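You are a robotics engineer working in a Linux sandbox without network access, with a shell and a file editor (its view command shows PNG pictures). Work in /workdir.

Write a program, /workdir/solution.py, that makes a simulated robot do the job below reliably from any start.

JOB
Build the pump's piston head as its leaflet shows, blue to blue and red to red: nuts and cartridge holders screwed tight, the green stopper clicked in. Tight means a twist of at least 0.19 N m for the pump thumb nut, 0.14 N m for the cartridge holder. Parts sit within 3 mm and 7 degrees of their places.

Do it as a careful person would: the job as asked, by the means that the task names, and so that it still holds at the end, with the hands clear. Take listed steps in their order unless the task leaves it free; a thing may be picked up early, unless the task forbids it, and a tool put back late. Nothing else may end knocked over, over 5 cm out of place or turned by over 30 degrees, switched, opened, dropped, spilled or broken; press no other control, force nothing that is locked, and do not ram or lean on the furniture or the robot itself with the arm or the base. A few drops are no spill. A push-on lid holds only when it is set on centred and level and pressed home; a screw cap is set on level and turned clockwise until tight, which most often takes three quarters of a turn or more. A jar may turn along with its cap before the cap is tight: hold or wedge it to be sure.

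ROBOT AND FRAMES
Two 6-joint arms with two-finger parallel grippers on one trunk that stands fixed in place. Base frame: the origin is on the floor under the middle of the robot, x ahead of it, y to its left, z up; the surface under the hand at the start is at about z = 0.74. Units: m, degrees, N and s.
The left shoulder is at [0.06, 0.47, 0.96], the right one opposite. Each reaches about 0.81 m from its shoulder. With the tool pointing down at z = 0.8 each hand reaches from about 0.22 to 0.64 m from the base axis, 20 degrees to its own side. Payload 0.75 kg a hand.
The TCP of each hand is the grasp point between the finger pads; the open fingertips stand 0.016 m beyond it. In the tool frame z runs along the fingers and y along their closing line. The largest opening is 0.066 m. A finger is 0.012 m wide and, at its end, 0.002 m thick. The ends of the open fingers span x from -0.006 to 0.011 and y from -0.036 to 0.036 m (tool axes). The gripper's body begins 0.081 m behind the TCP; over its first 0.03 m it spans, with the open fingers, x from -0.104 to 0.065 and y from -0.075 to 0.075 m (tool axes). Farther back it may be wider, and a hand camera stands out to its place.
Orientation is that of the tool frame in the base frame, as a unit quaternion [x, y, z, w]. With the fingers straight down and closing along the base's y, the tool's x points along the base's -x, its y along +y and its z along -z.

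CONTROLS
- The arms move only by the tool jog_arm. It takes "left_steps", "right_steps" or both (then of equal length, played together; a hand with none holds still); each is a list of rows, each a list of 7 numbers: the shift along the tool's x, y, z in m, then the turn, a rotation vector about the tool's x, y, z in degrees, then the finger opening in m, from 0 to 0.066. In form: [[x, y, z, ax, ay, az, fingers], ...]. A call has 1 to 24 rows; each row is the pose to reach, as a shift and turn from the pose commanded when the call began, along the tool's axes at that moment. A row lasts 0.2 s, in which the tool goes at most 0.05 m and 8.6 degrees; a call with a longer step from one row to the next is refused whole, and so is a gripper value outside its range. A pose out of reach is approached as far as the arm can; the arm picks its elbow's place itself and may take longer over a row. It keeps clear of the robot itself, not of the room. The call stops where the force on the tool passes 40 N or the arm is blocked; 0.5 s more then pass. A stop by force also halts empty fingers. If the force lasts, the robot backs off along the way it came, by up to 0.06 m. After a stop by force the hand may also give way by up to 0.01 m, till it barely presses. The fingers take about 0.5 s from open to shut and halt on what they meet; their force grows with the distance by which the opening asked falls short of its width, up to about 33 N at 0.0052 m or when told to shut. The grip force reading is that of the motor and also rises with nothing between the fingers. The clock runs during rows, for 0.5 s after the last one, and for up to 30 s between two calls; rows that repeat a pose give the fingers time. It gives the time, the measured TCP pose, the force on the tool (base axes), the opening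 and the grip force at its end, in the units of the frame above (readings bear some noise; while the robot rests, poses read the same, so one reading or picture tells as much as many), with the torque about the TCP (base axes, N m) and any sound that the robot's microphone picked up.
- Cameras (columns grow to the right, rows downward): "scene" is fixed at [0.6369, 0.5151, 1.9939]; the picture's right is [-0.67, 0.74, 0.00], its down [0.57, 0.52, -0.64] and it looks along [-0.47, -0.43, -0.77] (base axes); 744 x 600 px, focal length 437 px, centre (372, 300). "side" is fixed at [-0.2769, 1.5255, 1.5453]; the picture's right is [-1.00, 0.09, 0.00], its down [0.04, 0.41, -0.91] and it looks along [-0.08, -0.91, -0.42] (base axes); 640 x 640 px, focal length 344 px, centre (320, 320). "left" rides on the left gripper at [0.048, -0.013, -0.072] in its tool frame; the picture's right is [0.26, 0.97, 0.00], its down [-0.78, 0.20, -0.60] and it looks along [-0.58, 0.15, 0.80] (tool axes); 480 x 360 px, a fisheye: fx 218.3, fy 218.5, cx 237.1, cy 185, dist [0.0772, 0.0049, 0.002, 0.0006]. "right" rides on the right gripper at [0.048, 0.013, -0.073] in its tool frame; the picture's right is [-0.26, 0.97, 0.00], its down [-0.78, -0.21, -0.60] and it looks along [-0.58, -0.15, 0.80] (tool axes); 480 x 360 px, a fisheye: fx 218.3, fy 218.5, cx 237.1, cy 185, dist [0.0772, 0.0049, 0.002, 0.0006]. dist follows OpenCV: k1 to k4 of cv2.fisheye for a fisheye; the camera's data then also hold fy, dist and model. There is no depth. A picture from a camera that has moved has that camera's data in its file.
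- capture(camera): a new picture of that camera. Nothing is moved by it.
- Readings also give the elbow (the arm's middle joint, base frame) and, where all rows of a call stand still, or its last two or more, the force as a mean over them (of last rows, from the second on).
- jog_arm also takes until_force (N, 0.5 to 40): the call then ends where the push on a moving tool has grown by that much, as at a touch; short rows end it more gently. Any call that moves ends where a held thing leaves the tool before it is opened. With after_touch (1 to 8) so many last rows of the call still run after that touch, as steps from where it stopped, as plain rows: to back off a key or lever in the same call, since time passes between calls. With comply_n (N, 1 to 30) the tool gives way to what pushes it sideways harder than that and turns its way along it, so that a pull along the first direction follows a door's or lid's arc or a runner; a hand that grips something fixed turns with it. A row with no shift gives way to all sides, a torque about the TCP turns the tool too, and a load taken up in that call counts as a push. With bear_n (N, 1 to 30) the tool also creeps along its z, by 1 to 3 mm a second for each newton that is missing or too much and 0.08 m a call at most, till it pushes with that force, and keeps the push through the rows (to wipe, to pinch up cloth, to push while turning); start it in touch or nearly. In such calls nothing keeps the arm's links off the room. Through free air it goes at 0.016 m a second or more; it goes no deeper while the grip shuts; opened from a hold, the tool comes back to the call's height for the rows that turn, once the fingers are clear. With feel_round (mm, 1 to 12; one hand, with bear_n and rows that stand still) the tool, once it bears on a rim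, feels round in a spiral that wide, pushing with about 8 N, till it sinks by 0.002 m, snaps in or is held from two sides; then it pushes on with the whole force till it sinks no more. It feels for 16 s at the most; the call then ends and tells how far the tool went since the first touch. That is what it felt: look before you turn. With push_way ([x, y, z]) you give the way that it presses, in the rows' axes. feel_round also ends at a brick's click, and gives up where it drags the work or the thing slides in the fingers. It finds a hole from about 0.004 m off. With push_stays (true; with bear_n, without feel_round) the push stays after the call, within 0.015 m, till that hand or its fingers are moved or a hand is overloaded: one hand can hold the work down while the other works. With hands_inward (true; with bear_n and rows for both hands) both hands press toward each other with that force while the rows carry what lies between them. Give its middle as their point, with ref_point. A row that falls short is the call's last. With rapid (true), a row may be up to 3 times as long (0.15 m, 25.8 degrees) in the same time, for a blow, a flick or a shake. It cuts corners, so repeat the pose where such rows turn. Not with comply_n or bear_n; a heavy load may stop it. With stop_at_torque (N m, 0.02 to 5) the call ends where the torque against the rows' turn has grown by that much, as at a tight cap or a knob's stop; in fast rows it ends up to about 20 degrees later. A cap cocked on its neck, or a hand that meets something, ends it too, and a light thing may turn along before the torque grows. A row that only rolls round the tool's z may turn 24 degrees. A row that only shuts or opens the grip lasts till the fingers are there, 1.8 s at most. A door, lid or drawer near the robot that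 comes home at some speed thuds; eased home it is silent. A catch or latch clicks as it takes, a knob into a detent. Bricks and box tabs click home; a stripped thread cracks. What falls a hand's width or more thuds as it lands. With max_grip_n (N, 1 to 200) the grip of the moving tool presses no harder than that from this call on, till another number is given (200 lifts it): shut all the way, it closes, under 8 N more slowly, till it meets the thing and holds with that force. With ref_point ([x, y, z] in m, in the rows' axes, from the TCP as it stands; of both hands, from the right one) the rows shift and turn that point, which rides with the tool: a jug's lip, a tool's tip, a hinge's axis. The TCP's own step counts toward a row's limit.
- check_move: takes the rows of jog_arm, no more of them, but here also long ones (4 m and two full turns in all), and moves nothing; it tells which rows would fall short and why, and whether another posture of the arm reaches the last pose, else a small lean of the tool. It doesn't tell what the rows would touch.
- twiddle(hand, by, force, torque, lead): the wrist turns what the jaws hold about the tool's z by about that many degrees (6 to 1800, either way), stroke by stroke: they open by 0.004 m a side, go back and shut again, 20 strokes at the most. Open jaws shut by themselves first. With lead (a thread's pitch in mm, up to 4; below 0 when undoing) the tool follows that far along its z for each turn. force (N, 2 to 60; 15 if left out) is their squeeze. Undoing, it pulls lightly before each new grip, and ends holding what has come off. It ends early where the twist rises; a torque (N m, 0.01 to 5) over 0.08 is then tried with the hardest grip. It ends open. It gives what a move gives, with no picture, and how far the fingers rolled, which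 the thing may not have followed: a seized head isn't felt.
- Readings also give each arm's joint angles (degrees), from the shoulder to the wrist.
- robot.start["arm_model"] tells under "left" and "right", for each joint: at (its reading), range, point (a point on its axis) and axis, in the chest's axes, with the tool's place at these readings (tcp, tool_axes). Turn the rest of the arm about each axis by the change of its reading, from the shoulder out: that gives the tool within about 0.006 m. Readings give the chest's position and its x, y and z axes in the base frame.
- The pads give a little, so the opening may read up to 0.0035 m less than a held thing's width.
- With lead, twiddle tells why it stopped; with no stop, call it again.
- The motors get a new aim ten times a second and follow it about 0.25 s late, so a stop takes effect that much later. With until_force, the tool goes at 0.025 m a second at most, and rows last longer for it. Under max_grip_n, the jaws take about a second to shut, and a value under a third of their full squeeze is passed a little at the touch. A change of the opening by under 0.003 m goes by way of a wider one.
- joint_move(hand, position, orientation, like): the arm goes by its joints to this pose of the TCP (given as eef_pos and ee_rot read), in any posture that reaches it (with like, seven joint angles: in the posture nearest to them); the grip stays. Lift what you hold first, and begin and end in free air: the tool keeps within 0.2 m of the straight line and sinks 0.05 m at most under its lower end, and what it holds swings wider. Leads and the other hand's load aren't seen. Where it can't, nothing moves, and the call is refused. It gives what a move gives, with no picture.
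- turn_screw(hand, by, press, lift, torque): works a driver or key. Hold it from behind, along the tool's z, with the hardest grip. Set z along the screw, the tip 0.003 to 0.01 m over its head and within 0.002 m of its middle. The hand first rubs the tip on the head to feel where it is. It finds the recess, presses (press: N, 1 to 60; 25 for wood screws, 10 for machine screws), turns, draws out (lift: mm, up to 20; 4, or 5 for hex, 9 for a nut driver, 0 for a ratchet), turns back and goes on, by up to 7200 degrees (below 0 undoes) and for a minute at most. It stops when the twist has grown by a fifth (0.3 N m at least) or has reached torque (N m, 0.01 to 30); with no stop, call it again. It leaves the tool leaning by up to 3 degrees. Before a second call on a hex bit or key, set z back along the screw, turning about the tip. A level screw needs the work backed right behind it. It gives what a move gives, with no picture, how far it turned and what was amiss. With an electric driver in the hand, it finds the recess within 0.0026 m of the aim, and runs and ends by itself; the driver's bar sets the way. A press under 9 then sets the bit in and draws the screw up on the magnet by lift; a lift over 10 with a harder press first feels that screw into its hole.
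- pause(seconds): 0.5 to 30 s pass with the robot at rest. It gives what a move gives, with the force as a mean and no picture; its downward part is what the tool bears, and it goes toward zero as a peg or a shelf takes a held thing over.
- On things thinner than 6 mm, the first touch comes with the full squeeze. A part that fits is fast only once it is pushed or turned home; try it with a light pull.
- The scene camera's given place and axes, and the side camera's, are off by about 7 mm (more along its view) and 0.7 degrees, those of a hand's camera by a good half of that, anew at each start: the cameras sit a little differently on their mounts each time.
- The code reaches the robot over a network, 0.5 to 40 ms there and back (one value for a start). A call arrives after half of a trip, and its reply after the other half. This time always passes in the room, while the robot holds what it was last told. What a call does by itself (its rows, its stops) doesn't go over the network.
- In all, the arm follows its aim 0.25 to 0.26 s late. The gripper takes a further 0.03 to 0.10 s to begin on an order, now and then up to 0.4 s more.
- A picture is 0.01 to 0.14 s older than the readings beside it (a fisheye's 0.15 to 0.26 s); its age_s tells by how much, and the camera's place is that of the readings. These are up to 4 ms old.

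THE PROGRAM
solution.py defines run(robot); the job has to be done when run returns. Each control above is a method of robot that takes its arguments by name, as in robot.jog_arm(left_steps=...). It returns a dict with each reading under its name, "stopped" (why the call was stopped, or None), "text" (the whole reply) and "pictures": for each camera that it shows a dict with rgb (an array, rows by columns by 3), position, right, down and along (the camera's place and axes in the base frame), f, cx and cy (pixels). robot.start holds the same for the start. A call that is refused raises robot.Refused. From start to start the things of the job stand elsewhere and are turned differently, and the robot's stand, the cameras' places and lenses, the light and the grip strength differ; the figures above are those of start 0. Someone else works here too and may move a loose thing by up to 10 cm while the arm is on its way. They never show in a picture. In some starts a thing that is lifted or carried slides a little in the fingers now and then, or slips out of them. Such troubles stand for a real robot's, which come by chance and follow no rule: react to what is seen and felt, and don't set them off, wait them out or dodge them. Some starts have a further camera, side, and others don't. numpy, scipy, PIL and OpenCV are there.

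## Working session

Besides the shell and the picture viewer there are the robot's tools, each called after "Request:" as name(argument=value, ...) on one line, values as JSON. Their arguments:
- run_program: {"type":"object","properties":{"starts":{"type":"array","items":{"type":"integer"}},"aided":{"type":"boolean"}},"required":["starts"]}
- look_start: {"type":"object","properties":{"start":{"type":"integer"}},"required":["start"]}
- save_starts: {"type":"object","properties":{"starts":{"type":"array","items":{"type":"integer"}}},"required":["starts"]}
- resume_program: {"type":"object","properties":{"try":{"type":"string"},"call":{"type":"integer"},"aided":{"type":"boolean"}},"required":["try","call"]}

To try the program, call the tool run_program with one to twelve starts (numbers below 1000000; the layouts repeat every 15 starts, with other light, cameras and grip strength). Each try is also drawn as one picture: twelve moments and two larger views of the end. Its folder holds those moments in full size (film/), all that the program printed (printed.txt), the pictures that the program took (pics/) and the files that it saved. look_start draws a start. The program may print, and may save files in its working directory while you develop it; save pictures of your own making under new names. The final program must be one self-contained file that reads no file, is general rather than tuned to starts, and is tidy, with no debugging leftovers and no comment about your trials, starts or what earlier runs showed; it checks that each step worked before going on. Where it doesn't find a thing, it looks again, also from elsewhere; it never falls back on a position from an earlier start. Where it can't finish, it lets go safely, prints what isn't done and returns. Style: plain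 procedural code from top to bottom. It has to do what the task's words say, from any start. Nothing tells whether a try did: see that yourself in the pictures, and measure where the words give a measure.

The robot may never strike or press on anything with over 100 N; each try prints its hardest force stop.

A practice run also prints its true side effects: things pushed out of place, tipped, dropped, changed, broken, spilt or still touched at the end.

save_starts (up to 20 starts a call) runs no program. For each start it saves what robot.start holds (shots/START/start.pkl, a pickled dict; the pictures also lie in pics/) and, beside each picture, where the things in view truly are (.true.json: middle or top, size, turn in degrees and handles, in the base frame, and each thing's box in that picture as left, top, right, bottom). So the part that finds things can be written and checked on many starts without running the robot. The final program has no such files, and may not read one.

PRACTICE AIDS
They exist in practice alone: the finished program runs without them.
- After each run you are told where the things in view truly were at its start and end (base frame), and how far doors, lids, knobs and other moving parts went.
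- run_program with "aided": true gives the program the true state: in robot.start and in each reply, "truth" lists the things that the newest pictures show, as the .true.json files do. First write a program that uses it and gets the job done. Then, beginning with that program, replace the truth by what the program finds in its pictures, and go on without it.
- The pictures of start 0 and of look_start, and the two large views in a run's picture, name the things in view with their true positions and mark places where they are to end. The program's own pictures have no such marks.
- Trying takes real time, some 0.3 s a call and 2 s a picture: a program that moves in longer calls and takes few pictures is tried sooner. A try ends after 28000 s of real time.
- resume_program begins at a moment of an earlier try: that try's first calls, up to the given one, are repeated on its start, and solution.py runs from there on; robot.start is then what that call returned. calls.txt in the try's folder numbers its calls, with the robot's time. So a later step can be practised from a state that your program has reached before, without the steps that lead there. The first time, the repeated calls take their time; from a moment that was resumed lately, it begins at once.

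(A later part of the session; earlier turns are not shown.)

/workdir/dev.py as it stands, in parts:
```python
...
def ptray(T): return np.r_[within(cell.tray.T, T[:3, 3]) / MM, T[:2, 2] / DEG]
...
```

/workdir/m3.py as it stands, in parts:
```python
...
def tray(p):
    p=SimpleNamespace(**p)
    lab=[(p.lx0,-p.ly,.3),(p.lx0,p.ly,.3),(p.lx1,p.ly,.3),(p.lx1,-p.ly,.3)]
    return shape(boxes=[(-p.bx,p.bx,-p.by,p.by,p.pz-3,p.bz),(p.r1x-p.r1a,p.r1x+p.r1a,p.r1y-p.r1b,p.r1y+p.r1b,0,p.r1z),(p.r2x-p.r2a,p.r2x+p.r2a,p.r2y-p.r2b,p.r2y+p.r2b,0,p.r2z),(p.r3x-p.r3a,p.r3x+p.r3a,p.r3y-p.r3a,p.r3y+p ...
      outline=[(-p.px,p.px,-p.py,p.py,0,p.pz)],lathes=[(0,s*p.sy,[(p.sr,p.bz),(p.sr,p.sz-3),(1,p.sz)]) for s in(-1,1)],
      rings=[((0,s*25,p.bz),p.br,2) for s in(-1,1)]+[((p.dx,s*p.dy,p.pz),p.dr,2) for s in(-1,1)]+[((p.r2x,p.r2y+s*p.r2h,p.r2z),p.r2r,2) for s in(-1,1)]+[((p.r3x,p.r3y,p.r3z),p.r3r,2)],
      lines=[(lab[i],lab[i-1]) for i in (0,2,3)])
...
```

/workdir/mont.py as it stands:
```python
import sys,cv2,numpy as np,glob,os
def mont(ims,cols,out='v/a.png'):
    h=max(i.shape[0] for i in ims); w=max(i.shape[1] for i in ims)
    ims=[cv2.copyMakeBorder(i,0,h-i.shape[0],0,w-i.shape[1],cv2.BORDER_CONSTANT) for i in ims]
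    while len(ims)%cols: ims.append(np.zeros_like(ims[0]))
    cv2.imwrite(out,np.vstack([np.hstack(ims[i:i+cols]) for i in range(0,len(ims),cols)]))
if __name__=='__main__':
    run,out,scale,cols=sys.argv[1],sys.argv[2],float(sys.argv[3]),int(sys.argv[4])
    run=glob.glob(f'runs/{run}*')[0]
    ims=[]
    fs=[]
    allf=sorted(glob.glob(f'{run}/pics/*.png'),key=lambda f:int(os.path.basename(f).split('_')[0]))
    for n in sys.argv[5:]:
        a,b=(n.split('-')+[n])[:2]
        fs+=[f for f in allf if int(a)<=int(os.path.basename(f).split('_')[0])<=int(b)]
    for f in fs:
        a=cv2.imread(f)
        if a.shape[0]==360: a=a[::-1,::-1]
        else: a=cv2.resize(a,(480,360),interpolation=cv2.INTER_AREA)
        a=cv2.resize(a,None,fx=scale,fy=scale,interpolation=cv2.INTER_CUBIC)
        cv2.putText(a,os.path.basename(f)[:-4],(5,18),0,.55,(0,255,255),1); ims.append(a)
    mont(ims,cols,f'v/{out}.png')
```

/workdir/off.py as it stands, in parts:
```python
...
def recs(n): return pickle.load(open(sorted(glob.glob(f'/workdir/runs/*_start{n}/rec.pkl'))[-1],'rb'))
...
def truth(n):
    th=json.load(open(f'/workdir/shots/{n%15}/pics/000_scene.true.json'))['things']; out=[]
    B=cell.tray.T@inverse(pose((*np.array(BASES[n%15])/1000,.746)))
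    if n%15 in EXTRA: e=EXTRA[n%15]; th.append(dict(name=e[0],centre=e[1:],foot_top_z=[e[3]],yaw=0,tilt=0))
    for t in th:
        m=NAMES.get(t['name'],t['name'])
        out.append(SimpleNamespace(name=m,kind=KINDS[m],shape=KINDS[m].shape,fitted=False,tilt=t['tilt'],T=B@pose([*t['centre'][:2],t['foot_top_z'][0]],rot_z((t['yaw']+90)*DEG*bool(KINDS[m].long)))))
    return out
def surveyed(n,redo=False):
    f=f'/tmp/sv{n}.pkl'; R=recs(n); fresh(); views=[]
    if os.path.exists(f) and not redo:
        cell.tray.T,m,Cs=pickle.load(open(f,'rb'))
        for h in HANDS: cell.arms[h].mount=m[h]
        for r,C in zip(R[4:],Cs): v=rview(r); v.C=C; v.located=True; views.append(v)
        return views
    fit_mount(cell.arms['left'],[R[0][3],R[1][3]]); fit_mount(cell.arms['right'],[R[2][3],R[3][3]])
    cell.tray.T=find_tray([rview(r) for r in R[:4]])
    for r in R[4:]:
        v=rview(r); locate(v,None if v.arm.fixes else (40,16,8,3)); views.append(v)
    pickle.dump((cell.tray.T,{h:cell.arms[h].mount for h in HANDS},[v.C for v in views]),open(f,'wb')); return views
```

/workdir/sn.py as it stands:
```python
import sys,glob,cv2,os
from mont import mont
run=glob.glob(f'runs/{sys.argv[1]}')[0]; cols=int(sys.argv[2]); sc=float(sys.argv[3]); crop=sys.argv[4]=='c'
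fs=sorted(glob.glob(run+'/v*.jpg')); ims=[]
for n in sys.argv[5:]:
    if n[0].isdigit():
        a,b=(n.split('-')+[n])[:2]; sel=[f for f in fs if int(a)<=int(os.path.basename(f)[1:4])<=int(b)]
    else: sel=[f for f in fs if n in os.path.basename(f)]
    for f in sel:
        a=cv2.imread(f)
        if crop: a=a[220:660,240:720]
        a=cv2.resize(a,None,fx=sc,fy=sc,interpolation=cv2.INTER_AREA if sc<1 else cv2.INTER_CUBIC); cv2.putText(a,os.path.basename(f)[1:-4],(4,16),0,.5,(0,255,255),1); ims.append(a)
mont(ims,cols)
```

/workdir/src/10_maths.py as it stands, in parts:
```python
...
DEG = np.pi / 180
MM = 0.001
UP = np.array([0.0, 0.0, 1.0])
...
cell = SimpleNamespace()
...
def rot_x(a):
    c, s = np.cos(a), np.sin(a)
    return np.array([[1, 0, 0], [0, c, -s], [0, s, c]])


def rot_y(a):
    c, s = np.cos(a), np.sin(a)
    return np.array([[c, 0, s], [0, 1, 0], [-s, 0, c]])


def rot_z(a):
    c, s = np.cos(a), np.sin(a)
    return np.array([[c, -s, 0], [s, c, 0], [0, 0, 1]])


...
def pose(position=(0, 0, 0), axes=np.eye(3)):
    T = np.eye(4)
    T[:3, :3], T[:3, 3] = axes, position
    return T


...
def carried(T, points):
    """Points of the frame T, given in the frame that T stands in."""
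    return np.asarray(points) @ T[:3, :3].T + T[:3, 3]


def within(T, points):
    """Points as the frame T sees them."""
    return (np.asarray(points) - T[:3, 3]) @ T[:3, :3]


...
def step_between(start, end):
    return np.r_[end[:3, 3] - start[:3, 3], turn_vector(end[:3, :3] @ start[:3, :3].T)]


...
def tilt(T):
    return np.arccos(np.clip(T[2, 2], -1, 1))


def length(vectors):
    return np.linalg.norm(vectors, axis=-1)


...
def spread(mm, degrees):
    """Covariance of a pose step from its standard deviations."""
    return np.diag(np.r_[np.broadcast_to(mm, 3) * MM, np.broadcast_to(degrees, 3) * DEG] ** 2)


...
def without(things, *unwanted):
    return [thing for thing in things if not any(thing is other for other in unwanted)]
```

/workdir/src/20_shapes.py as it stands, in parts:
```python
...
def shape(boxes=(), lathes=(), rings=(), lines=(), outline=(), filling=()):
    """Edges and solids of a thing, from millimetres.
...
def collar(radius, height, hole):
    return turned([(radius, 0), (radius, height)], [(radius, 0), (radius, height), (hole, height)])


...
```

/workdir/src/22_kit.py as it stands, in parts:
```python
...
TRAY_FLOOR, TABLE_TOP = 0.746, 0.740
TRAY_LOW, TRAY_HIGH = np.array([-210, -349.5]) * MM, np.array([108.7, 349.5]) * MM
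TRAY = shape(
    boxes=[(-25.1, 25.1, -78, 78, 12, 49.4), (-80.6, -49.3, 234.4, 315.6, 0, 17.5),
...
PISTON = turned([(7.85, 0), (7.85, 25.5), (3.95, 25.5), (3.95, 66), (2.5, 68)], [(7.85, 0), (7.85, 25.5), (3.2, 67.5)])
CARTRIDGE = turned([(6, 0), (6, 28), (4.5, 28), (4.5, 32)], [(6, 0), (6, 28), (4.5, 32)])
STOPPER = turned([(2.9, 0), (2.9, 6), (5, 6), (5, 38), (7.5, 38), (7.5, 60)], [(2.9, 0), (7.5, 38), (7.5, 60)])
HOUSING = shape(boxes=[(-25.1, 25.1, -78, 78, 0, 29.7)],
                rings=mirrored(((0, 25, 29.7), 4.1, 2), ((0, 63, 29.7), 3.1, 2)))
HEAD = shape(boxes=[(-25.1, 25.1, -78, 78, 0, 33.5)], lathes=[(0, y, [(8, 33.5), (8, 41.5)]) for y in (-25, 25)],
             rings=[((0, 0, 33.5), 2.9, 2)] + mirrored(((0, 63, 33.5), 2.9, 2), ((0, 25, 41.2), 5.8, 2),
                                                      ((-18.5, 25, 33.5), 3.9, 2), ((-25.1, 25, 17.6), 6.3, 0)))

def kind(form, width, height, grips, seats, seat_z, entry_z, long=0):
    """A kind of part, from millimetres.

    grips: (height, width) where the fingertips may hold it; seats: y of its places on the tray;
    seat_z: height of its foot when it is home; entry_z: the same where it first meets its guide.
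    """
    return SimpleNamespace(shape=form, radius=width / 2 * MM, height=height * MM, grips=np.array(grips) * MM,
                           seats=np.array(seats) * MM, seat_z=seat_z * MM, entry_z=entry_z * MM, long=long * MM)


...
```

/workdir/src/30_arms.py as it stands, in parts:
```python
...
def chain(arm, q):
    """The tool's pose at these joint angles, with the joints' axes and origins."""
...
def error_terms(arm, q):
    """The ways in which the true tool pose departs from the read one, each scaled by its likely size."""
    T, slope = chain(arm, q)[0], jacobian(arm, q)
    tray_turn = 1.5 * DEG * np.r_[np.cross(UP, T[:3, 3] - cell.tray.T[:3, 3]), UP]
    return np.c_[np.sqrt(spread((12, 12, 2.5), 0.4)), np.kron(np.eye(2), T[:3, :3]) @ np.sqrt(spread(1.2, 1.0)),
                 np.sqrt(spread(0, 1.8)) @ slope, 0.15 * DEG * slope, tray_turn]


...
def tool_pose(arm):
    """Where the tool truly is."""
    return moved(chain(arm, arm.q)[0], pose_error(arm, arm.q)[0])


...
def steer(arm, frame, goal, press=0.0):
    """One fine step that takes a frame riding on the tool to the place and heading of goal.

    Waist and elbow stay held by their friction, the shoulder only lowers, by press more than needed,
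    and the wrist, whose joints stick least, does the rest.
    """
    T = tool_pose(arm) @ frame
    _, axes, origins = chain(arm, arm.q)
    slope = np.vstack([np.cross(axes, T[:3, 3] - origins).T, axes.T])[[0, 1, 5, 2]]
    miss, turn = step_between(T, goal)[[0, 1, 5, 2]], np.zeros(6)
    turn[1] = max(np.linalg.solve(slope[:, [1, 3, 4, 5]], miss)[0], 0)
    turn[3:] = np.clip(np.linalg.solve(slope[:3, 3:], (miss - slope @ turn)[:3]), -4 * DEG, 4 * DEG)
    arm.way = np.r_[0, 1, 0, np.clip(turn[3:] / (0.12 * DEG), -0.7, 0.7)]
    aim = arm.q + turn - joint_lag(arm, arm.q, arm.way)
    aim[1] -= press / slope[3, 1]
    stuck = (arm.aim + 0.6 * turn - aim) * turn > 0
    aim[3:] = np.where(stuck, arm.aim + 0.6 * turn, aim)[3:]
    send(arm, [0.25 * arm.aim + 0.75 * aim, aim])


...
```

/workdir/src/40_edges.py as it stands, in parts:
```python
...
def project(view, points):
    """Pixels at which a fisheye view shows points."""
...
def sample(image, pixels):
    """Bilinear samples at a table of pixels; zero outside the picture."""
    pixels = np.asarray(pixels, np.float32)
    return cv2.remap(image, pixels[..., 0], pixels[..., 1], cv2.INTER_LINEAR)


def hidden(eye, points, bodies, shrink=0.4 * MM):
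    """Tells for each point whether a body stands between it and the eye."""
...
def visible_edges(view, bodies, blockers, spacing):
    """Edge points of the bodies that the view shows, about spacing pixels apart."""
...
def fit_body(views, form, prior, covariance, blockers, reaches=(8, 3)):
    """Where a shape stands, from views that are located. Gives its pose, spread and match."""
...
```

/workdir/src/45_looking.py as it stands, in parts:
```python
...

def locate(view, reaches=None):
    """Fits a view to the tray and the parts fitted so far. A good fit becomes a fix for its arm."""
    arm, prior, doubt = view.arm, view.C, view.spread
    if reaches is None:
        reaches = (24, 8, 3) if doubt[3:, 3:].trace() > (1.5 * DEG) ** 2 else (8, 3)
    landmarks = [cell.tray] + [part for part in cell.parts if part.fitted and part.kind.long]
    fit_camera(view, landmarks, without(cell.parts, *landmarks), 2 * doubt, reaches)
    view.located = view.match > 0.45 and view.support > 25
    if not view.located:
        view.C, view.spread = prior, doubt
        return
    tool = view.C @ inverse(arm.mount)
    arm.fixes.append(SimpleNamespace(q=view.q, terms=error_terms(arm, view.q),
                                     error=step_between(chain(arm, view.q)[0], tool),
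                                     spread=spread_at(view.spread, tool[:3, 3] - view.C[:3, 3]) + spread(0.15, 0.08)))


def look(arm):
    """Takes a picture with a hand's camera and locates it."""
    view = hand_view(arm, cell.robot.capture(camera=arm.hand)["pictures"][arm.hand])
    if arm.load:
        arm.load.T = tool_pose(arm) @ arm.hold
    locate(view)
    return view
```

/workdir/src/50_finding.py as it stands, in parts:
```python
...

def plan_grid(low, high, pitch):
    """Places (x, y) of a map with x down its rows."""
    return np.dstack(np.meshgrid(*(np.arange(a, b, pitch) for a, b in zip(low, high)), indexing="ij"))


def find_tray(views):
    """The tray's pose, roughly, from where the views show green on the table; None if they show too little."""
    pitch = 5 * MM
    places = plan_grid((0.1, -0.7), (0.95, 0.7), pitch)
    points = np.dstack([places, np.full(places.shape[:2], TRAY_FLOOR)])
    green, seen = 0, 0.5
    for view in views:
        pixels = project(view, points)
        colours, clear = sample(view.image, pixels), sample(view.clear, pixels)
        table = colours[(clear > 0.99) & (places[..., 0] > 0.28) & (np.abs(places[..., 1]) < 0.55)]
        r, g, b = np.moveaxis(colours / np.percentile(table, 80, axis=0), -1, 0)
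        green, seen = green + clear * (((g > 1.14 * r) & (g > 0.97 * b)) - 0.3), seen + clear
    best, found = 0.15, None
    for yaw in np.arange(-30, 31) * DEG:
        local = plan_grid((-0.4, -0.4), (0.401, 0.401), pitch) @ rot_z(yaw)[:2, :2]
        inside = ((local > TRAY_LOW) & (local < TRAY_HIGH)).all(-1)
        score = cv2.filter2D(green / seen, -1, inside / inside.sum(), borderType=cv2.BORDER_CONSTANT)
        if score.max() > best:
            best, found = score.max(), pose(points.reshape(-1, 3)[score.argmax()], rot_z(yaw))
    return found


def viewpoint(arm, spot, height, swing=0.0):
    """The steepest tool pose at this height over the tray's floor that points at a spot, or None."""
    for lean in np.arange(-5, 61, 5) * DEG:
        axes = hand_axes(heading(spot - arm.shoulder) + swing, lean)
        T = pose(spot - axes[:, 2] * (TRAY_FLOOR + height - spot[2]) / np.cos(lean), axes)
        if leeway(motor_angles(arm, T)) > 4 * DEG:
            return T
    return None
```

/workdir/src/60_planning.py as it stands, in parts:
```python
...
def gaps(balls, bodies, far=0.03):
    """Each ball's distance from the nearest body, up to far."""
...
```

View /workdir/v/a.png

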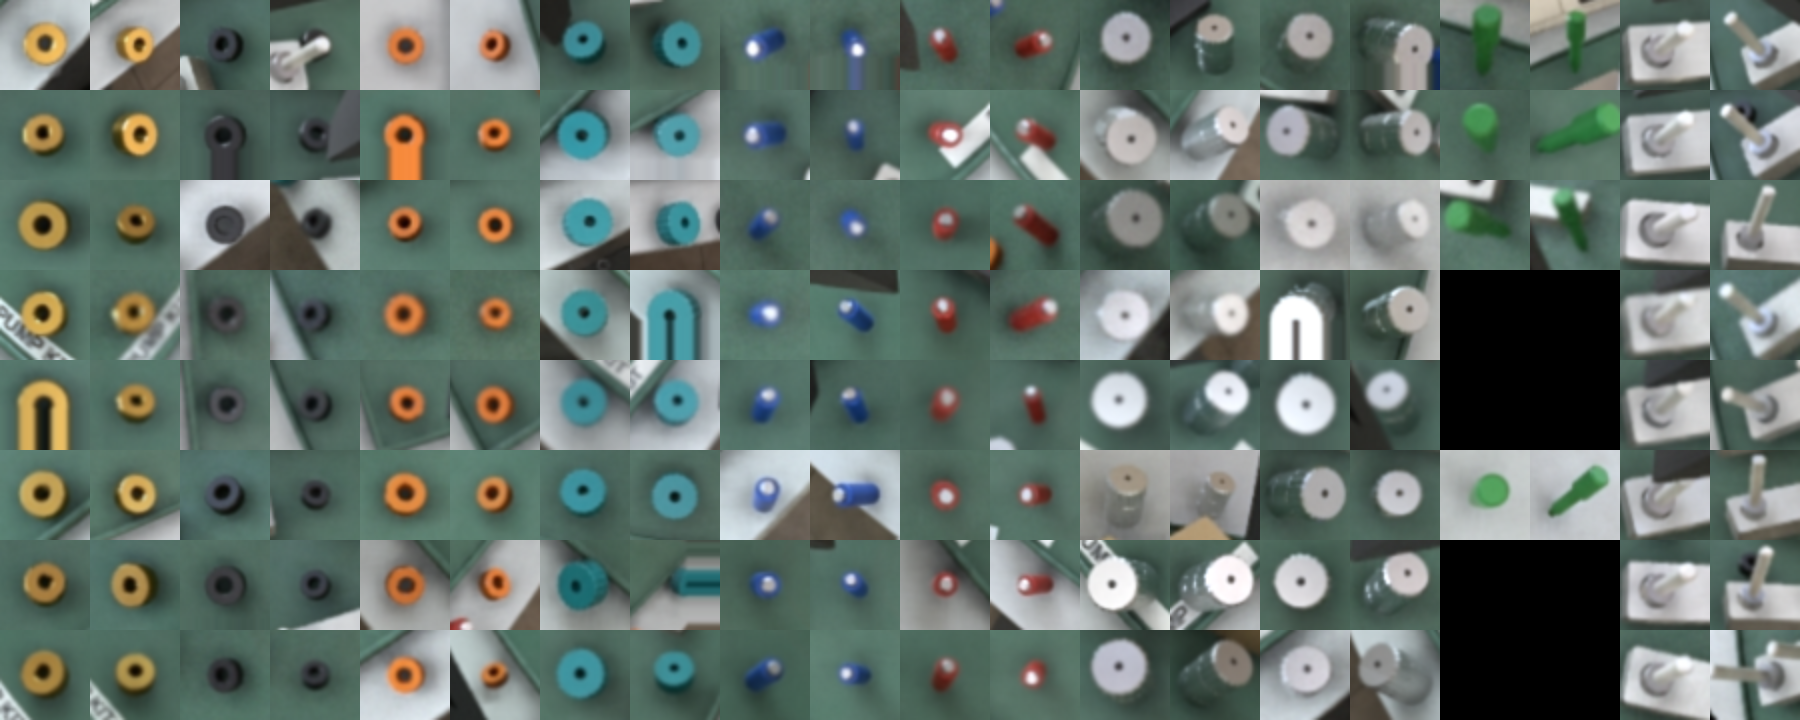

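View /workdir/v/b.png

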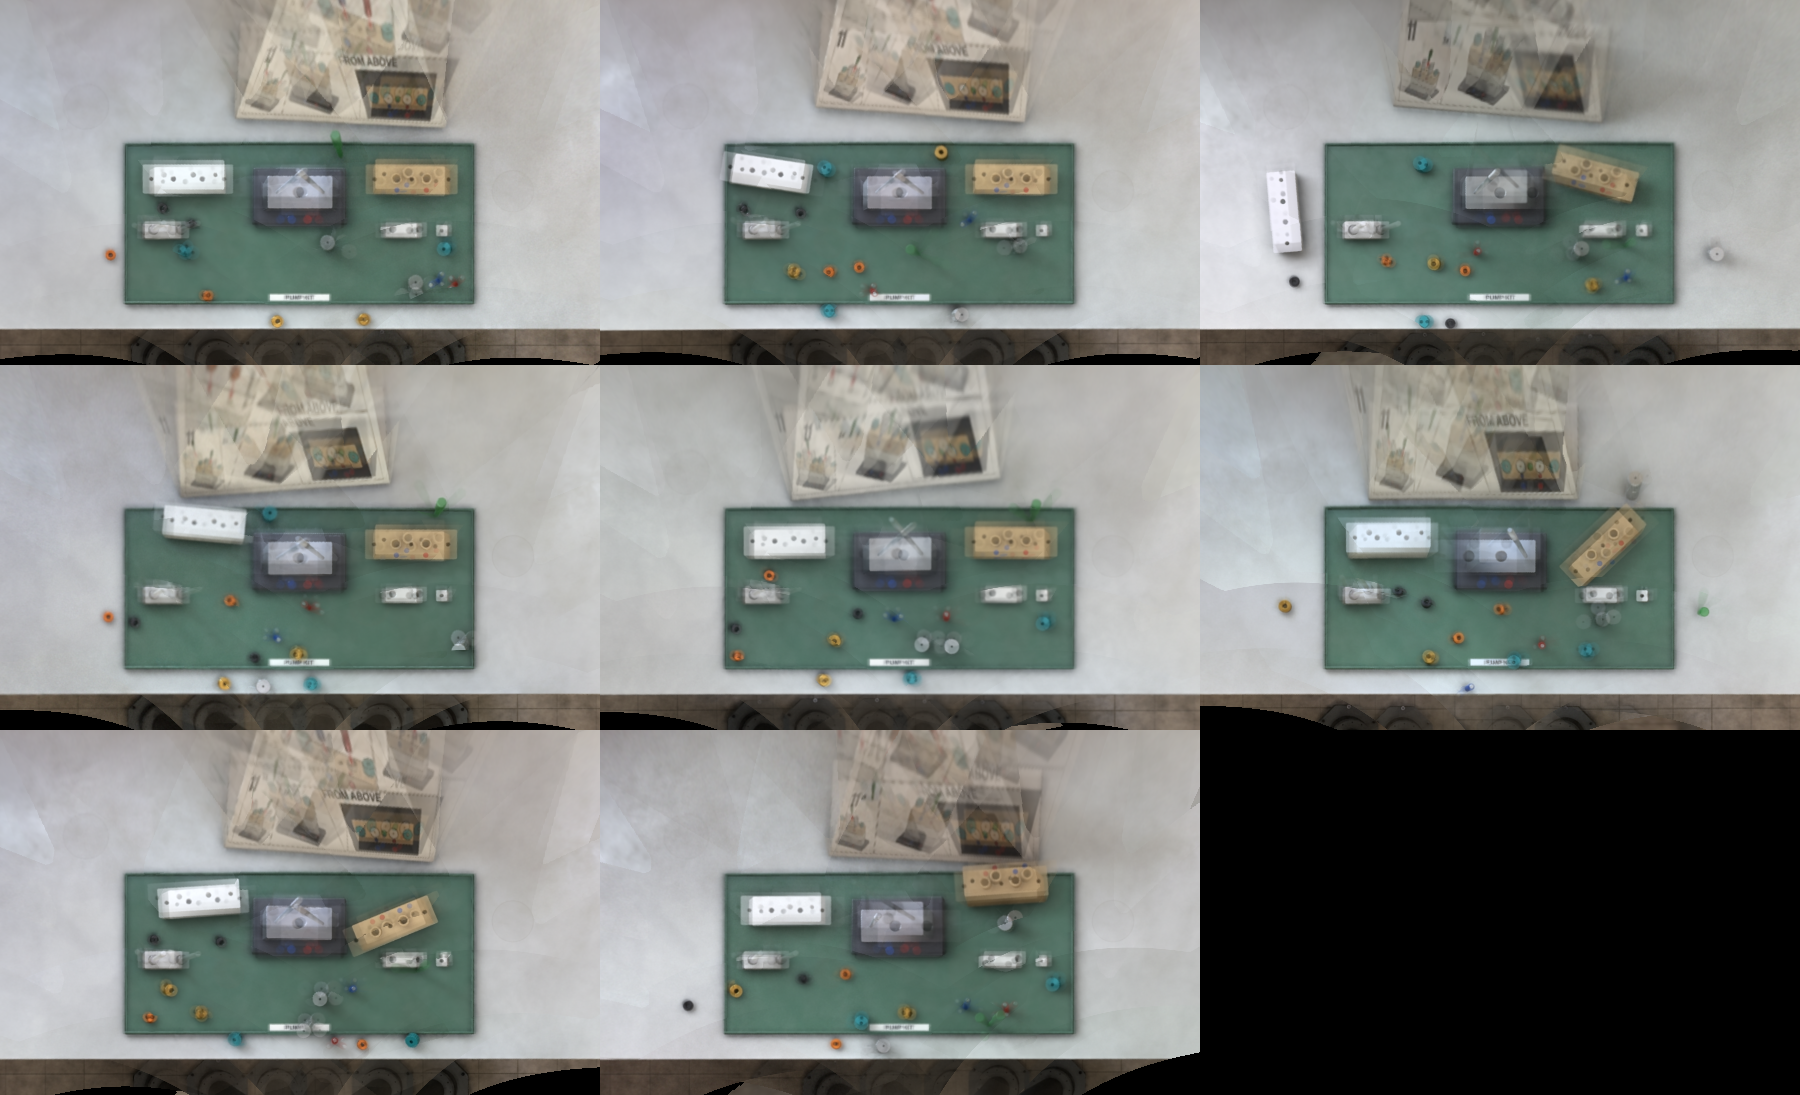

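```bash
cd /workdir && python3 - <<'E'
p='src/45_looking.py'; s=open(p).read()
s=s.replace('''def look(arm):''','''def balance(view):
    """Sets view.tint, the picture as hue, saturation and value, with the table's grey as white."""
    places = plan_grid((-0.24, -0.5), (0.11, 0.5), 0.01)
    pixels = project(view, floor_points(places))
    expected = np.where(on_tray(places)[..., None], TRAY_COLOUR, 1)
    ratios = (sample(view.image, pixels) / expected)[sample(view.clear, pixels) > 0.99]
    white = np.median(ratios, axis=0) if len(ratios) else view.image.mean((0, 1))
    view.tint = cv2.cvtColor((view.image / white).astype(np.float32), cv2.COLOR_RGB2HSV)


def look(arm):''').replace('''    locate(view)
    return view''','''    locate(view)
    balance(view)
    return view''').replace('''def locate(view, reaches=None):''','def locate(view):').replace('''    if reaches is None:
        reaches = (24, 8, 3) if doubt[3:, 3:].trace() > (1.5 * DEG) ** 2 else (8, 3)''','''    reaches = (40, 16, 8, 3)[np.searchsorted((-2.5, -1.2), -np.sqrt(doubt[3:, 3:].trace()) / DEG):]''')
open(p,'w').write(s)
p='src/22_kit.py'; s=open(p).read()
s=s.replace('''TRAY = shape(''','''TRAY_COLOUR = (0.44, 0.58, 0.52)
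TRAY = shape(''')
s+='''

def plan_grid(low, high, pitch):
    """Places (x, y) of a map with x down its rows."""
    return np.dstack(np.meshgrid(*(np.arange(a, b, pitch) for a, b in zip(low, high)), indexing="ij"))


def on_tray(places):
    return ((places > TRAY_LOW) & (places < TRAY_HIGH)).all(-1)


def floor_points(places, height=0.0):
    """Points at this height over the tray's floor or the table, for places (x, y) in the tray's frame."""
    levels = height + np.where(on_tray(places), 0, TABLE_TOP - TRAY_FLOOR)
    return carried(cell.tray.T, np.concatenate([places, levels[..., None]], -1))
'''
open(p,'w').write(s)
p='src/50_finding.py'; s=open(p).read()
a=s.index('def plan_grid'); b=s.index('def find_tray'); s=s[:a]+s[b:]
open(p,'w').write(s)
p='src/30_arms.py'; s=open(p).read()
s=s.replace('tray_turn = 1.5 * DEG','tray_turn = 3 * DEG').replace('''    T = tool_pose(arm) @ frame
    _, axes, origins = chain(arm, arm.q)
    slope = np.vstack([np.cross(axes, T[:3, 3] - origins).T, axes.T])[[0, 1, 5, 2]]
    miss, turn = step_between(T, goal)[[0, 1, 5, 2]], np.zeros(6)''','''    read, axes, origins = chain(arm, arm.q)
    slope = np.vstack([np.cross(axes, (read @ frame)[:3, 3] - origins).T, axes.T])[[0, 1, 5, 2]]
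    miss, turn = step_between(tool_pose(arm) @ frame, goal)[[0, 1, 5, 2]], np.zeros(6)''')
open(p,'w').write(s)
p='off.py'; s=open(p).read()
s=s.replace("locate(v,None if v.arm.fixes else (40,16,8,3)); views","locate(v); balance(v); views").replace("v.located=True; views","v.located=True; balance(v); views")
open(p,'w').write(s)
E
cat > t3.py <<'E'
from off import *
ST={}
for n in (0,1,3,4,5,6,7,11):
    views=surveyed(n); tr=truth(n)
    for p in tr+[SimpleNamespace(name='tray',T=cell.tray.T@pose((-.13,0,0)),kind=None),SimpleNamespace(name='table',T=cell.tray.T@pose((-.05,.48,0)),kind=None),SimpleNamespace(name='table',T=cell.tray.T@pose((.2,-.42,0)),kind=None),SimpleNamespace(name='leaf',T=cell.tray.T@pose((.26,0,0)),kind=None)]:
        a=np.arange(12)*30*DEG; k=p.kind
        r,h={'guide bush':(8,12),'wash seal':(7,9),'piston seal':(7,9),'thumb nut':(8,17),'inlet cartridge':(3,10),'outlet cartridge':(3,10),'cartridge holder':(8,38),'stopper':(3,45),'piston':(1,60),'pump head':(12,33),'wash housing':(12,30)}.get(p.name,(60,0))
        P=carried(p.T,np.c_[r*np.cos(a),r*np.sin(a),0*a+h]*MM)
        for v in views:
            px=project(v,P)[None]; ok=(sample(v.clear,px)[0]>.99)&(length(P-v.C[:3,3])<(.36 if k else .5))&~hidden(v.C[:3,3],P,[cell.tray]+without(tr,p))
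            px=px[0,ok].round().astype(int); ST.setdefault(p.name,[]).append(v.tint[px[:,1],px[:,0]])
for k,v in ST.items():
    v=np.vstack(v); 
    if 'outlet' in k: v[:,0]=(v[:,0]+180)%360-180
    print('%-17s'%k,*[np.percentile(v[:,i],[1,8,50,92,99]).round(0 if i==0 else 2) for i in range(3)])
# leaflet: corners by edge fit
views=surveyed(4)
R=recs(4); 
for tl in (15,20,25,30,35):
    L=shape(lines=[((0,-210,0),(0,210,0)),((0,-210,0),(0,-210,297)),((0,210,0),(0,210,297)),((0,-210,297),(0,210,297))])
    b=fit_body(views,L,cell.tray.T@pose((.149,.03,-.006),rot_z(4*DEG)@rot_y(tl*DEG)),spread((5,5,1),(.1,3,2)),[cell.tray]+truth(4),(12,8,3)); print(tl,b.match,b.support,ptray(b.T))
ims=[]
for v in views[7:9]+views[16:]:
    im=v.image.astype('u1')[...,::-1].copy()
    for q in project(v,visible_edges(v,[b],[],4)[0]): im[int(q[1]+.5),int(q[0]+.5)]=(255,0,255)
    ims.append(im[::-1,::-1])
mont(ims,4)
E
python3 t3.py
```

```text
piston            [ 26.  35.  52. 197. 251.] [0.   0.01 0.07 0.14 0.16] [0.64 0.74 0.9  1.25 1.34]
guide bush        [ 35.  36.  39.  43. 104.] [0.07 0.49 0.6  0.64 0.67] [0.71 0.79 0.99 1.29 1.4 ]
wash seal         [ 33. 171. 218. 284. 343.] [0.01 0.03 0.1  0.21 0.23] [0.25 0.29 0.38 0.52 0.65]
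piston seal       [19. 21. 24. 27. 28.] [0.41 0.54 0.67 0.72 0.75] [0.87 0.99 1.13 1.23 1.35]
wash housing      [ 33. 156. 212. 241. 263.] [0.   0.01 0.04 0.1  0.15] [1.15 1.2  1.3  1.43 1.48]
pump head         [32. 34. 37. 40. 41.] [0.21 0.29 0.33 0.38 0.39] [0.66 0.81 0.96 1.07 1.16]
inlet cartridge   [213. 216. 219. 224. 230.] [0.07 0.51 0.73 0.79 0.83] [0.36 0.43 0.58 0.95 1.31]
outlet cartridge  [-111.    2.    5.    7.    9.] [0.04 0.37 0.69 0.78 0.82] [0.37 0.43 0.6  0.86 1.28]
thumb nut         [183. 184. 187. 189. 191.] [0.52 0.54 0.6  0.67 0.72] [0.55 0.72 0.82 0.91 1.02]
cartridge holder  [  1.  12. 219. 344. 358.] [0.01 0.02 0.05 0.13 0.23] [0.61 0.75 1.02 1.32 1.63]
stopper           [120. 123. 127. 133. 134.] [0.46 0.47 0.55 0.63 0.65] [0.37 0.41 0.56 0.81 0.84]
tray              [141. 147. 155. 165. 197.] [0.04 0.21 0.25 0.28 0.3 ] [0.44 0.5  0.59 0.72 1.21]
table             [ 11.  28. 133. 234. 338.] [0.   0.01 0.03 0.06 0.1 ] [0.81 0.89 1.   1.16 1.34]
leaf              [ 17.  28.  38.  64. 168.] [0.03 0.05 0.12 0.35 0.48] [0.23 0.36 0.84 1.14 1.19]
15 0.48146686 1041.4128 [149.3   28.89  -5.14  21.69   2.34]
20 0.5760615 1320.9089 [149.12  29.32  -4.97  25.77   3.03]
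25 0.73838544 1695.333 [147.4   28.61  -2.83  26.89   3.6 ]
30 0.7987471 1841.9109 [146.69  28.21  -1.97  27.38   3.93]
35 0.7481817 1720.8179 [146.56  27.74  -1.93  27.51   4.26]
```

View /workdir/v/a.png

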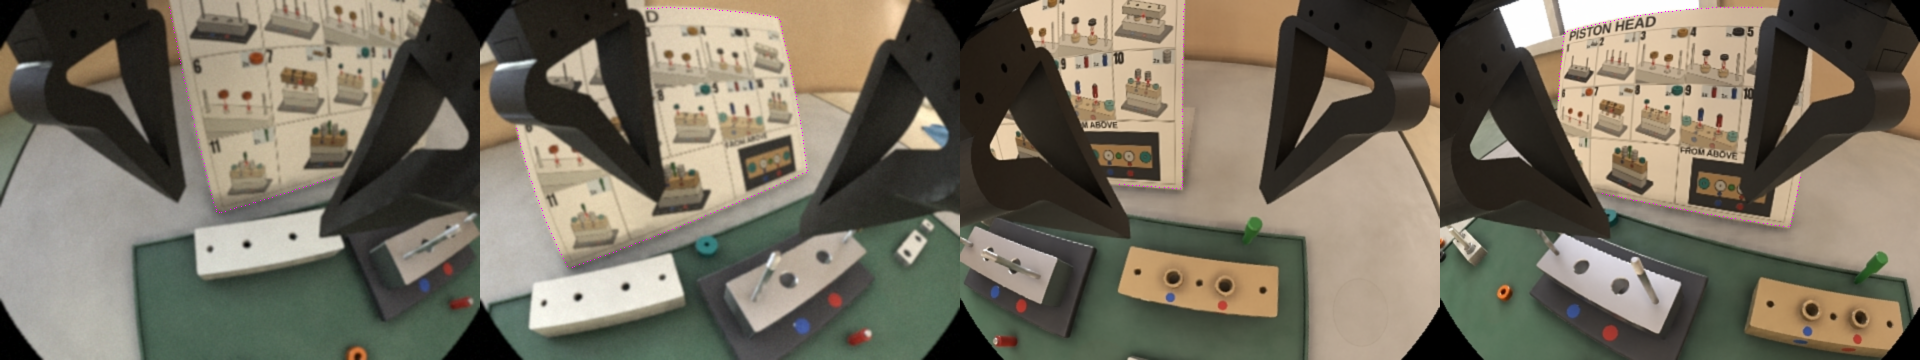

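```bash
cd /workdir && python3 - <<'E'
p='src/22_kit.py'; s=open(p).read()
a=s.index('def kind('); b=s.index('def plan_grid')
s=s[:a]+'''# Colours as ranges of hue in degrees, saturation and value, with the table's grey as white.
BRASS, ORANGE = ((31, 50), (0.45, 1), (0.4, 2)), ((13, 31), (0.45, 1), (0.5, 2))
TAN, TEAL = ((27, 47), (0.2, 0.58), (0.5, 2)), ((176, 198), (0.42, 1), (0.25, 2))
BLUE, RED = ((208, 240), (0.38, 1), (0.2, 2)), ((-14, 13), (0.35, 1), (0.2, 2))
GREEN, BLACK = ((110, 140), (0.4, 1), (0.2, 2)), ((175, 480), (0, 0.35), (0, 0.55))
WHITE, STEEL = ((0, 360), (0, 0.18), (1.02, 3)), ((0, 360), (0, 0.2), (0.62, 3))


def kind(form, size, colour, face, grips, seats, seat_z, entry_z, holes=()):
    """A kind of part, from millimetres.

    size: width, height and, of a block, length; face: the height at which its colour shows best;
    grips: (height, width) where the fingertips may hold it; seats: y of its places on the tray;
    seat_z: height of its foot when it is home; entry_z: the same where it first meets its guide;
    holes: y of the dark holes by which a pale part is told from the table.
    """
    width, height, long = np.array([*size, 0][:3]) * MM
    return SimpleNamespace(shape=form, radius=width / 2, height=height, long=long, colour=colour, face=face * MM,
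                           grips=np.array(grips) * MM, seats=np.array(seats) * MM, seat_z=seat_z * MM,
                           entry_z=entry_z * MM, holes=np.array(holes) * MM)


# In the leaflet's order.
KINDS = {
    "piston": kind(PISTON, (16, 68), STEEL, 25, [(50, 8)], (25, -25), 28, 49.4),
    "guide bush": kind(collar(12, 12, 4.2), (24, 12), BRASS, 12, [(6, 24)], (25, -25), 53.7, 96),
    "wash seal": kind(collar(10, 9, 4.2), (20, 9), BLACK, 9, [(4.5, 20)], (25, -25), 65.7, 96),
    "wash housing": kind(HOUSING, (50, 30, 156), WHITE, 30, [(15, 50)], (0,), 49.4, 127, (-63, -25, 25, 63)),
    "piston seal": kind(collar(10, 9, 4.2), (20, 9), ORANGE, 9, [(4.5, 20)], (25, -25), 79.4, 96),
    "pump head": kind(HEAD, (50, 42, 156), TAN, 33, [(18, 50)], (0,), 80, 127),
    "thumb nut": kind(collar(12.7, 17, 3), (26, 17), TEAL, 15, [(9, 26)], (63, -63), 114, 127),
    "inlet cartridge": kind(CARTRIDGE, (12, 32), BLUE, 12, [(21, 12)], (25,), 104, 122),
    "outlet cartridge": kind(CARTRIDGE, (12, 32), RED, 12, [(21, 12)], (-25,), 104, 122),
    "cartridge holder": kind(collar(12.7, 38, 2), (26, 38), STEEL, 38, [(24, 26)], (25, -25), 114, 136, (0,)),
    "stopper": kind(STOPPER, (15, 60), GREEN, 49, [(48, 15)], (0,), 106, 114),
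}


'''+s[b:]
s=s.replace('''TRUNK = ''','''PISTON_STANDS = np.array([(-65, 250), (-65, 300)]) * MM
LEAFLET = shape(filling=[(0, 20, -210, 210, -10, 297)],
                lines=[((0, -210, z), (0, 210, z)) for z in (0, 297)] + [((0, y, 0), (0, y, 297)) for y in (-210, 210)])
TRUNK = ''')
open(p,'w').write(s)
p='src/45_looking.py'; s=open(p).read()
s=s.replace('''    """Sets view.tint, the picture as hue, saturation and value, with the table's grey as white."""''','''    """Sets view.tint (hue, saturation and value, with the table's grey as white) and view.dots (dark spots)."""''')
s=s.replace('''cv2.COLOR_RGB2HSV)
''','''cv2.COLOR_RGB2HSV)
    filled = cv2.morphologyEx(view.tint[..., 2], cv2.MORPH_CLOSE, cv2.getStructuringElement(cv2.MORPH_ELLIPSE, (13, 13)))
    view.dots = cv2.dilate(1 - view.tint[..., 2] / (filled + 0.01), np.ones((3, 3)))
''')
open(p,'w').write(s)
p='src/50_finding.py'; s=open(p).read()
a=s.index('def viewpoint')
s=s[:a]+'''def find_leaflet(views):
    """Fits the leaflet, which leans back behind the tray."""
    views = nearest_views(views, carried(cell.tray.T, (0.18, 0, 0.05)), 8)
    guesses = [cell.tray.T @ pose((0.16, y, -2 * MM), rot_y(28 * DEG)) for y in np.linspace(-0.2, 0.2, 9)]
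    return max((fit_body(views, LEAFLET, guess, spread((20, 25, 1), (0.1, 1, 4)), [cell.tray], (24, 8, 3))
                for guess in guesses), key=lambda body: body.match)


def nearest_views(views, point, count=6):
    showing = [view for view in views if sample(view.clear, project(view, point)[None, None])[0, 0] > 0.99]
    return sorted(showing, key=lambda view: length(view.C[:3, 3] - point))[:count]


def coloured(view, colour):
    """1 where a view shows this colour, else 0."""
    (hue, saturation, value), (hues, saturations, values) = np.moveaxis(view.tint, -1, 0), colour
    return view.clear * (((hue - hues[0]) % 360 <= hues[1] - hues[0]) & (value >= values[0]) & (value < values[1])
                         & (saturation >= saturations[0]) & (saturation < saturations[1]))


def colour_share(views, points, colour, blockers=()):
    """The share of these points' images that have the colour."""
    hits, seen = 0.0, 0.5
    for view in views:
        pixels = project(view, points)[None]
        free = ~hidden(view.C[:3, 3], points, blockers)
        hits, seen = hits + sample(coloured(view, colour), pixels)[0] @ free, seen + sample(view.clear, pixels)[0] @ free
    return hits / seen


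def inner_points(kind):
    """Points inside a part, which show its colour from all sides."""
    return np.array([(0.6 * kind.radius * np.cos(a), 0.6 * max(kind.radius, kind.long / 2) * np.sin(a), z)
                     for a in np.arange(8) * np.pi / 4 for z in kind.face * np.array([0.8, 1])])


def likely_places(views, kind, places, lying):
    """A map of how much each place looks like this kind of part, and the part's likely heading there."""
    points = floor_points(places, kind.radius if lying else kind.face)
    colour, dots, total = 0, 0, 1e-3
    for view in views:
        pixels, ray = project(view, points), view.C[:3, 3] - points
        weight = sample(view.clear, pixels) * (0.2 * ray[..., 2] / (ray ** 2).sum(-1)) ** 3
        colour, total = colour + weight * sample(coloured(view, kind.colour), pixels), total + weight
        dots = dots + weight * sample(view.dots, pixels)
    pitch = places[1, 0, 0] - places[0, 0, 0]
    half = np.array([kind.radius, (kind.height if lying else kind.long) / 2])
    size = (int(length(half) / pitch) + 7) * pitch
    yaws = np.arange(0, 180, 5 if kind.long else 15 if lying else 180) * DEG
    scores = []
    for yaw in yaws:
        local = plan_grid((-size, -size), (size + pitch / 2, size + pitch / 2), pitch) @ rot_z(yaw)[:2, :2]
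        beyond = (np.abs(local) - half).max(-1) if half[1] else length(local) - kind.radius
        face, around = beyond < -MM, (beyond > 3 * MM) & (beyond < 9 * MM)
        contrast = 1 - cv2.filter2D(colour / total, -1, around / around.sum())
        if len(kind.holes) and not lying:
            holes = sum(length(local - (0, y)) < 2.1 * MM for y in kind.holes)
            contrast = 0.3 * contrast + np.clip(
                3 * cv2.filter2D(dots / total, -1, holes / holes.sum() - 1.5 * face / face.sum()), 0, 0.7)
        scores.append(contrast * cv2.filter2D(colour / total, -1, face / face.sum()))
    return np.max(scores, 0), yaws[np.argmax(scores, 0)]


def resting_poses(kind, place, yaw, lying):
    """The ways in which a part may rest at a place, each with its spread."""
    level = pose(floor_points(place), cell.tray.T[:3, :3] @ rot_z(yaw))
    if lying:
        return [(level @ pose(kind.radius * UP, rot_x(side * np.pi / 2)) @ pose(-kind.height / 2 * UP),
                 spread((5, 5, 1.5), (3, 3, 8))) for side in (-1, 1)]
    if kind.long:
        return [(level @ pose(axes=rot_z(turn)), spread((3, 3, 1), (0.7, 0.7, 3))) for turn in (0, np.pi)]
    poses = [(level, spread((2.5, 2.5, 0.3), 0.2))]
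    beyond = np.r_[place - TRAY_HIGH, TRAY_LOW - place]
    if abs(beyond.max()) < kind.radius + 5 * MM and kind.height < 2 * kind.radius:
        outward = rot_z(beyond.argmax() * np.pi / 2)
        poses += [(level @ pose((kind.height / 2 + 3 * MM) * UP, outward @ rot_y(lean * DEG)) @ pose(-kind.height / 2 * UP),
                   spread(2.5, 8)) for lean in (-12, 18, 38)]
    return poses


def fit_part(views, name, prior, covariance, blockers, reaches=(8, 3, 3)):
    """A part fitted to views. Its quality tells how well edges and colour agree with them."""
    kind = KINDS[name]
    part = fit_body(views, kind.shape, prior, covariance, blockers, reaches)
    part.name, part.kind, part.fitted = name, kind, False
    part.quality = part.match * colour_share(views, carried(part.T, inner_points(kind)), kind.colour, blockers)
    return part


def dot_share(views, T):
    """How well the pump head's blue and red dots show where they would with the head at T."""
    return np.mean([colour_share(views, carried(T, np.array([(-18.5, y, 33.5)]) * MM), colour)
                    for y, colour in ((25, BLUE), (-25, RED))])


def detect(views, name, lying=False):
    """The places where the views may show a part of this kind that is not yet known, best first."""
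    kind, pitch = KINDS[name], 2 * MM
    places = plan_grid((-0.26, -0.58), (0.3, 0.58), pitch)
    score, yaws = likely_places(views, kind, places, lying)
    known = [cell.leaflet, cell.tray] + cell.parts
    level = 8 * MM if kind.radius > 8 * MM else 12 * MM
    taken = gaps(np.dstack([floor_points(places, level), np.zeros(score.shape)]), known) < (kind.radius > 8 * MM) * 5 * MM
    behind = within(cell.leaflet.T, floor_points(places))
    score[taken | ((behind[..., 0] > 0) & (np.abs(behind[..., 1]) < 0.21))] = 0
    candidates = [(place, 0, 0.6) for place in PISTON_STANDS if name == "piston" and not lying]
    while len(candidates) < 5 and score.max() > 0.12:
        best = np.unravel_index(score.argmax(), score.shape)
        candidates.append((places[best], yaws[best], score[best]))
        score[length(places - places[best]) < max(2 * kind.radius, lying * kind.height / 2)] = 0
    found = []
    for place, yaw, likeness in candidates:
        near = nearest_views(views, floor_points(place, kind.face))
        fits = [fit_part(near, name, *each, known) for each in resting_poses(kind, place, yaw, lying)]
        part = max(fits, key=lambda fit: fit.quality * (1.15 if tilt(fit.T) < DEG else 1)
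                   + (dot_share(near, fit.T) if name == "pump head" else 0))
        part.score = part.quality * np.sqrt(likeness)
        part.likeness = likeness
        found.append(part)
    return sorted(found, key=lambda part: -part.score)


'''+s[a:]
open(p,'w').write(s)
E
cat > t4.py <<'E'
from off import *
ORDER=['pump head','wash housing','thumb nut','guide bush','piston seal','stopper','inlet cartridge','outlet cartridge','cartridge holder','piston','wash seal']
res={}
for n in map(int,sys.argv[1:]):
    views=surveyed(n); tr=truth(n); t0=time.time()
    cell.leaflet=find_leaflet(views); print(n,'leaflet %.2f'%cell.leaflet.match,ptray(cell.leaflet.T),'%.1f'%(time.time()-t0),end=' ')
    for name in ORDER:
        f=detect(views,name); k=len(KINDS[name].seats); s=''
        for i,p in enumerate(f[:k+1]):
            d=min([length((p.T-t.T)[:2,3]) for t in tr if t.name==name],default=.099)/MM
            s+=('| ' if i==k else '')+'%.2f'%p.score+('(%.0fmm) '%d if d>2.5 and i<k else ' ')+('t%.0f '%(tilt(p.T)/DEG) if tilt(p.T)>2*DEG else '')
            if name=='pump head' and i==0: s+='y%.0f '%(step_between(p.T,[t for t in tr if t.name==name][0].T)[5]/DEG)
        res.setdefault(name,[]).append(f'{n}: '+s); cell.parts+=f[:k]
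    print('%.1f s'%(time.time()-t0))
for k,v in res.items(): print(k,'  '.join(v))
E
export OMP_NUM_THREADS=1; python3 t4.py 0 1 3 4 > /tmp/a.txt & python3 t4.py 5 6 7 11 > /tmp/b.txt; wait; cat /tmp/a.txt /tmp/b.txt
```

```text
0 leaflet 0.82 [151.56 -80.38  -1.6   27.54  -1.29] 0.8 10.6 s
1 leaflet 0.82 [168.39 -40.32  -1.97  27.41  -2.03] 0.7 9.6 s
3 leaflet 0.76 [169.18   3.31  -1.58  27.96  -2.31] 0.8 9.5 s
4 leaflet 0.81 [146.35  28.56  -1.36  27.53   3.81] 0.8 9.4 s
pump head 0: 0.70 y0 | 0.28   1: 0.72 y-0 | 0.27   3: 0.72 y-0 | 0.22   4: 0.69 y0 | 0.25 
wash housing 0: 0.78 | 0.20   1: 0.69 | 0.20   3: 0.69 | 0.31   4: 0.81 | 0.27 
thumb nut 0: 0.88 0.87   1: 0.75 0.70   3: 0.73 0.66   4: 0.69 0.65 
guide bush 0: 0.71 0.71   1: 0.70 0.54   3: 0.69 0.56   4: 0.70 0.62 
piston seal 0: 0.80 0.76   1: 0.79 0.78   3: 0.73 0.61   4: 0.76 0.66 
stopper 0: 0.53 | 0.07   1: 0.63 | 0.04   3: 0.56 | 0.05   4: 0.60(99mm) | 0.05 
inlet cartridge 0: 0.31 | 0.05   1: 0.48 | 0.04   3: 0.34 | 0.05   4: 0.39 | 0.16 
outlet cartridge 0: 0.49 | 0.08   1: 0.45   3: 0.48 | 0.02   4: 0.52 | 0.20 
cartridge holder 0: 0.70 0.54 | 0.14   1: 0.71 0.63 | 0.16   3: 0.65 0.43 | 0.14   4: 0.69 0.60 | 0.08 
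piston 0: 0.53 0.51 | 0.22   1: 0.53 0.48 | 0.18   3: 0.50 0.48 | 0.26   4: 0.49 0.45 | 0.19 
wash seal 0: 0.55 0.48 | 0.10   1: 0.54 0.52 | 0.17   3: 0.57 0.55 | 0.10   4: 0.52 0.49 | 0.12 
5 leaflet 0.85 [147.69   7.52  -1.24  27.73   4.31] 0.9 12.0 s
6 leaflet 0.82 [128.08  52.03  -1.14  27.65   0.2 ] 0.8 10.2 s
7 leaflet 0.81 [148.38 -57.26  -1.51  27.65  -2.44] 0.9 11.4 s
11 leaflet 0.74 [135.69 -65.81  -1.12  27.66  -2.42] 0.8 9.9 s
pump head 5: 0.69 y0 | 0.28   6: 0.70 y-0 | 0.26   7: 0.75 y0 | 0.28   11: 0.66 y0 | 0.23 
wash housing 5: 0.86 | 0.23   6: 0.85 | 0.22   7: 0.84 | 0.26   11: 0.80 | 0.22 
thumb nut 5: 0.85 0.69   6: 0.84 0.82   7: 0.78(4mm) t19 0.67(6mm) t44   11: 0.89 0.85 
guide bush 5: 0.75 0.51   6: 0.74 0.56   7: 0.76 0.70   11: 0.76 0.44 
piston seal 5: 0.84 0.80   6: 0.82 0.77   7: 0.80 0.75   11: 0.80 0.71 
stopper 5: 0.50(99mm) | 0.08   6: 0.65 | 0.01   7: 0.58(99mm) | 0.07   11: 0.54(99mm) | 0.04 
inlet cartridge 5: 0.52 | 0.20   6: 0.61 | 0.11   7: 0.43 | 0.05   11: 0.47 | 0.08 
outlet cartridge 5: 0.44   6: 0.42 | 0.06   7: 0.47 | 0.00   11: 0.40 | 0.07 
cartridge holder 5: 0.74 0.69 | 0.09   6: 0.71 0.49 | 0.11   7: 0.61 0.58 | 0.18   11: 0.55 0.53 | 0.13 
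piston 5: 0.51 0.49 | 0.08   6: 0.56 0.49 | 0.13   7: 0.51 0.50 | 0.25   11: 0.45 0.40 | 0.29 
wash seal 5: 0.66 0.65 | 0.09   6: 0.66 0.57 | 0.16 t39   7: 0.60 0.55 | 0.12   11: 0.62 0.55 | 0.14 
```

```bash
cd /workdir && python3 sn.py 011_start0 4 1 c 1 2 6 7 10 11 12 16 17 18 19 20
```

```text
(no output)
```

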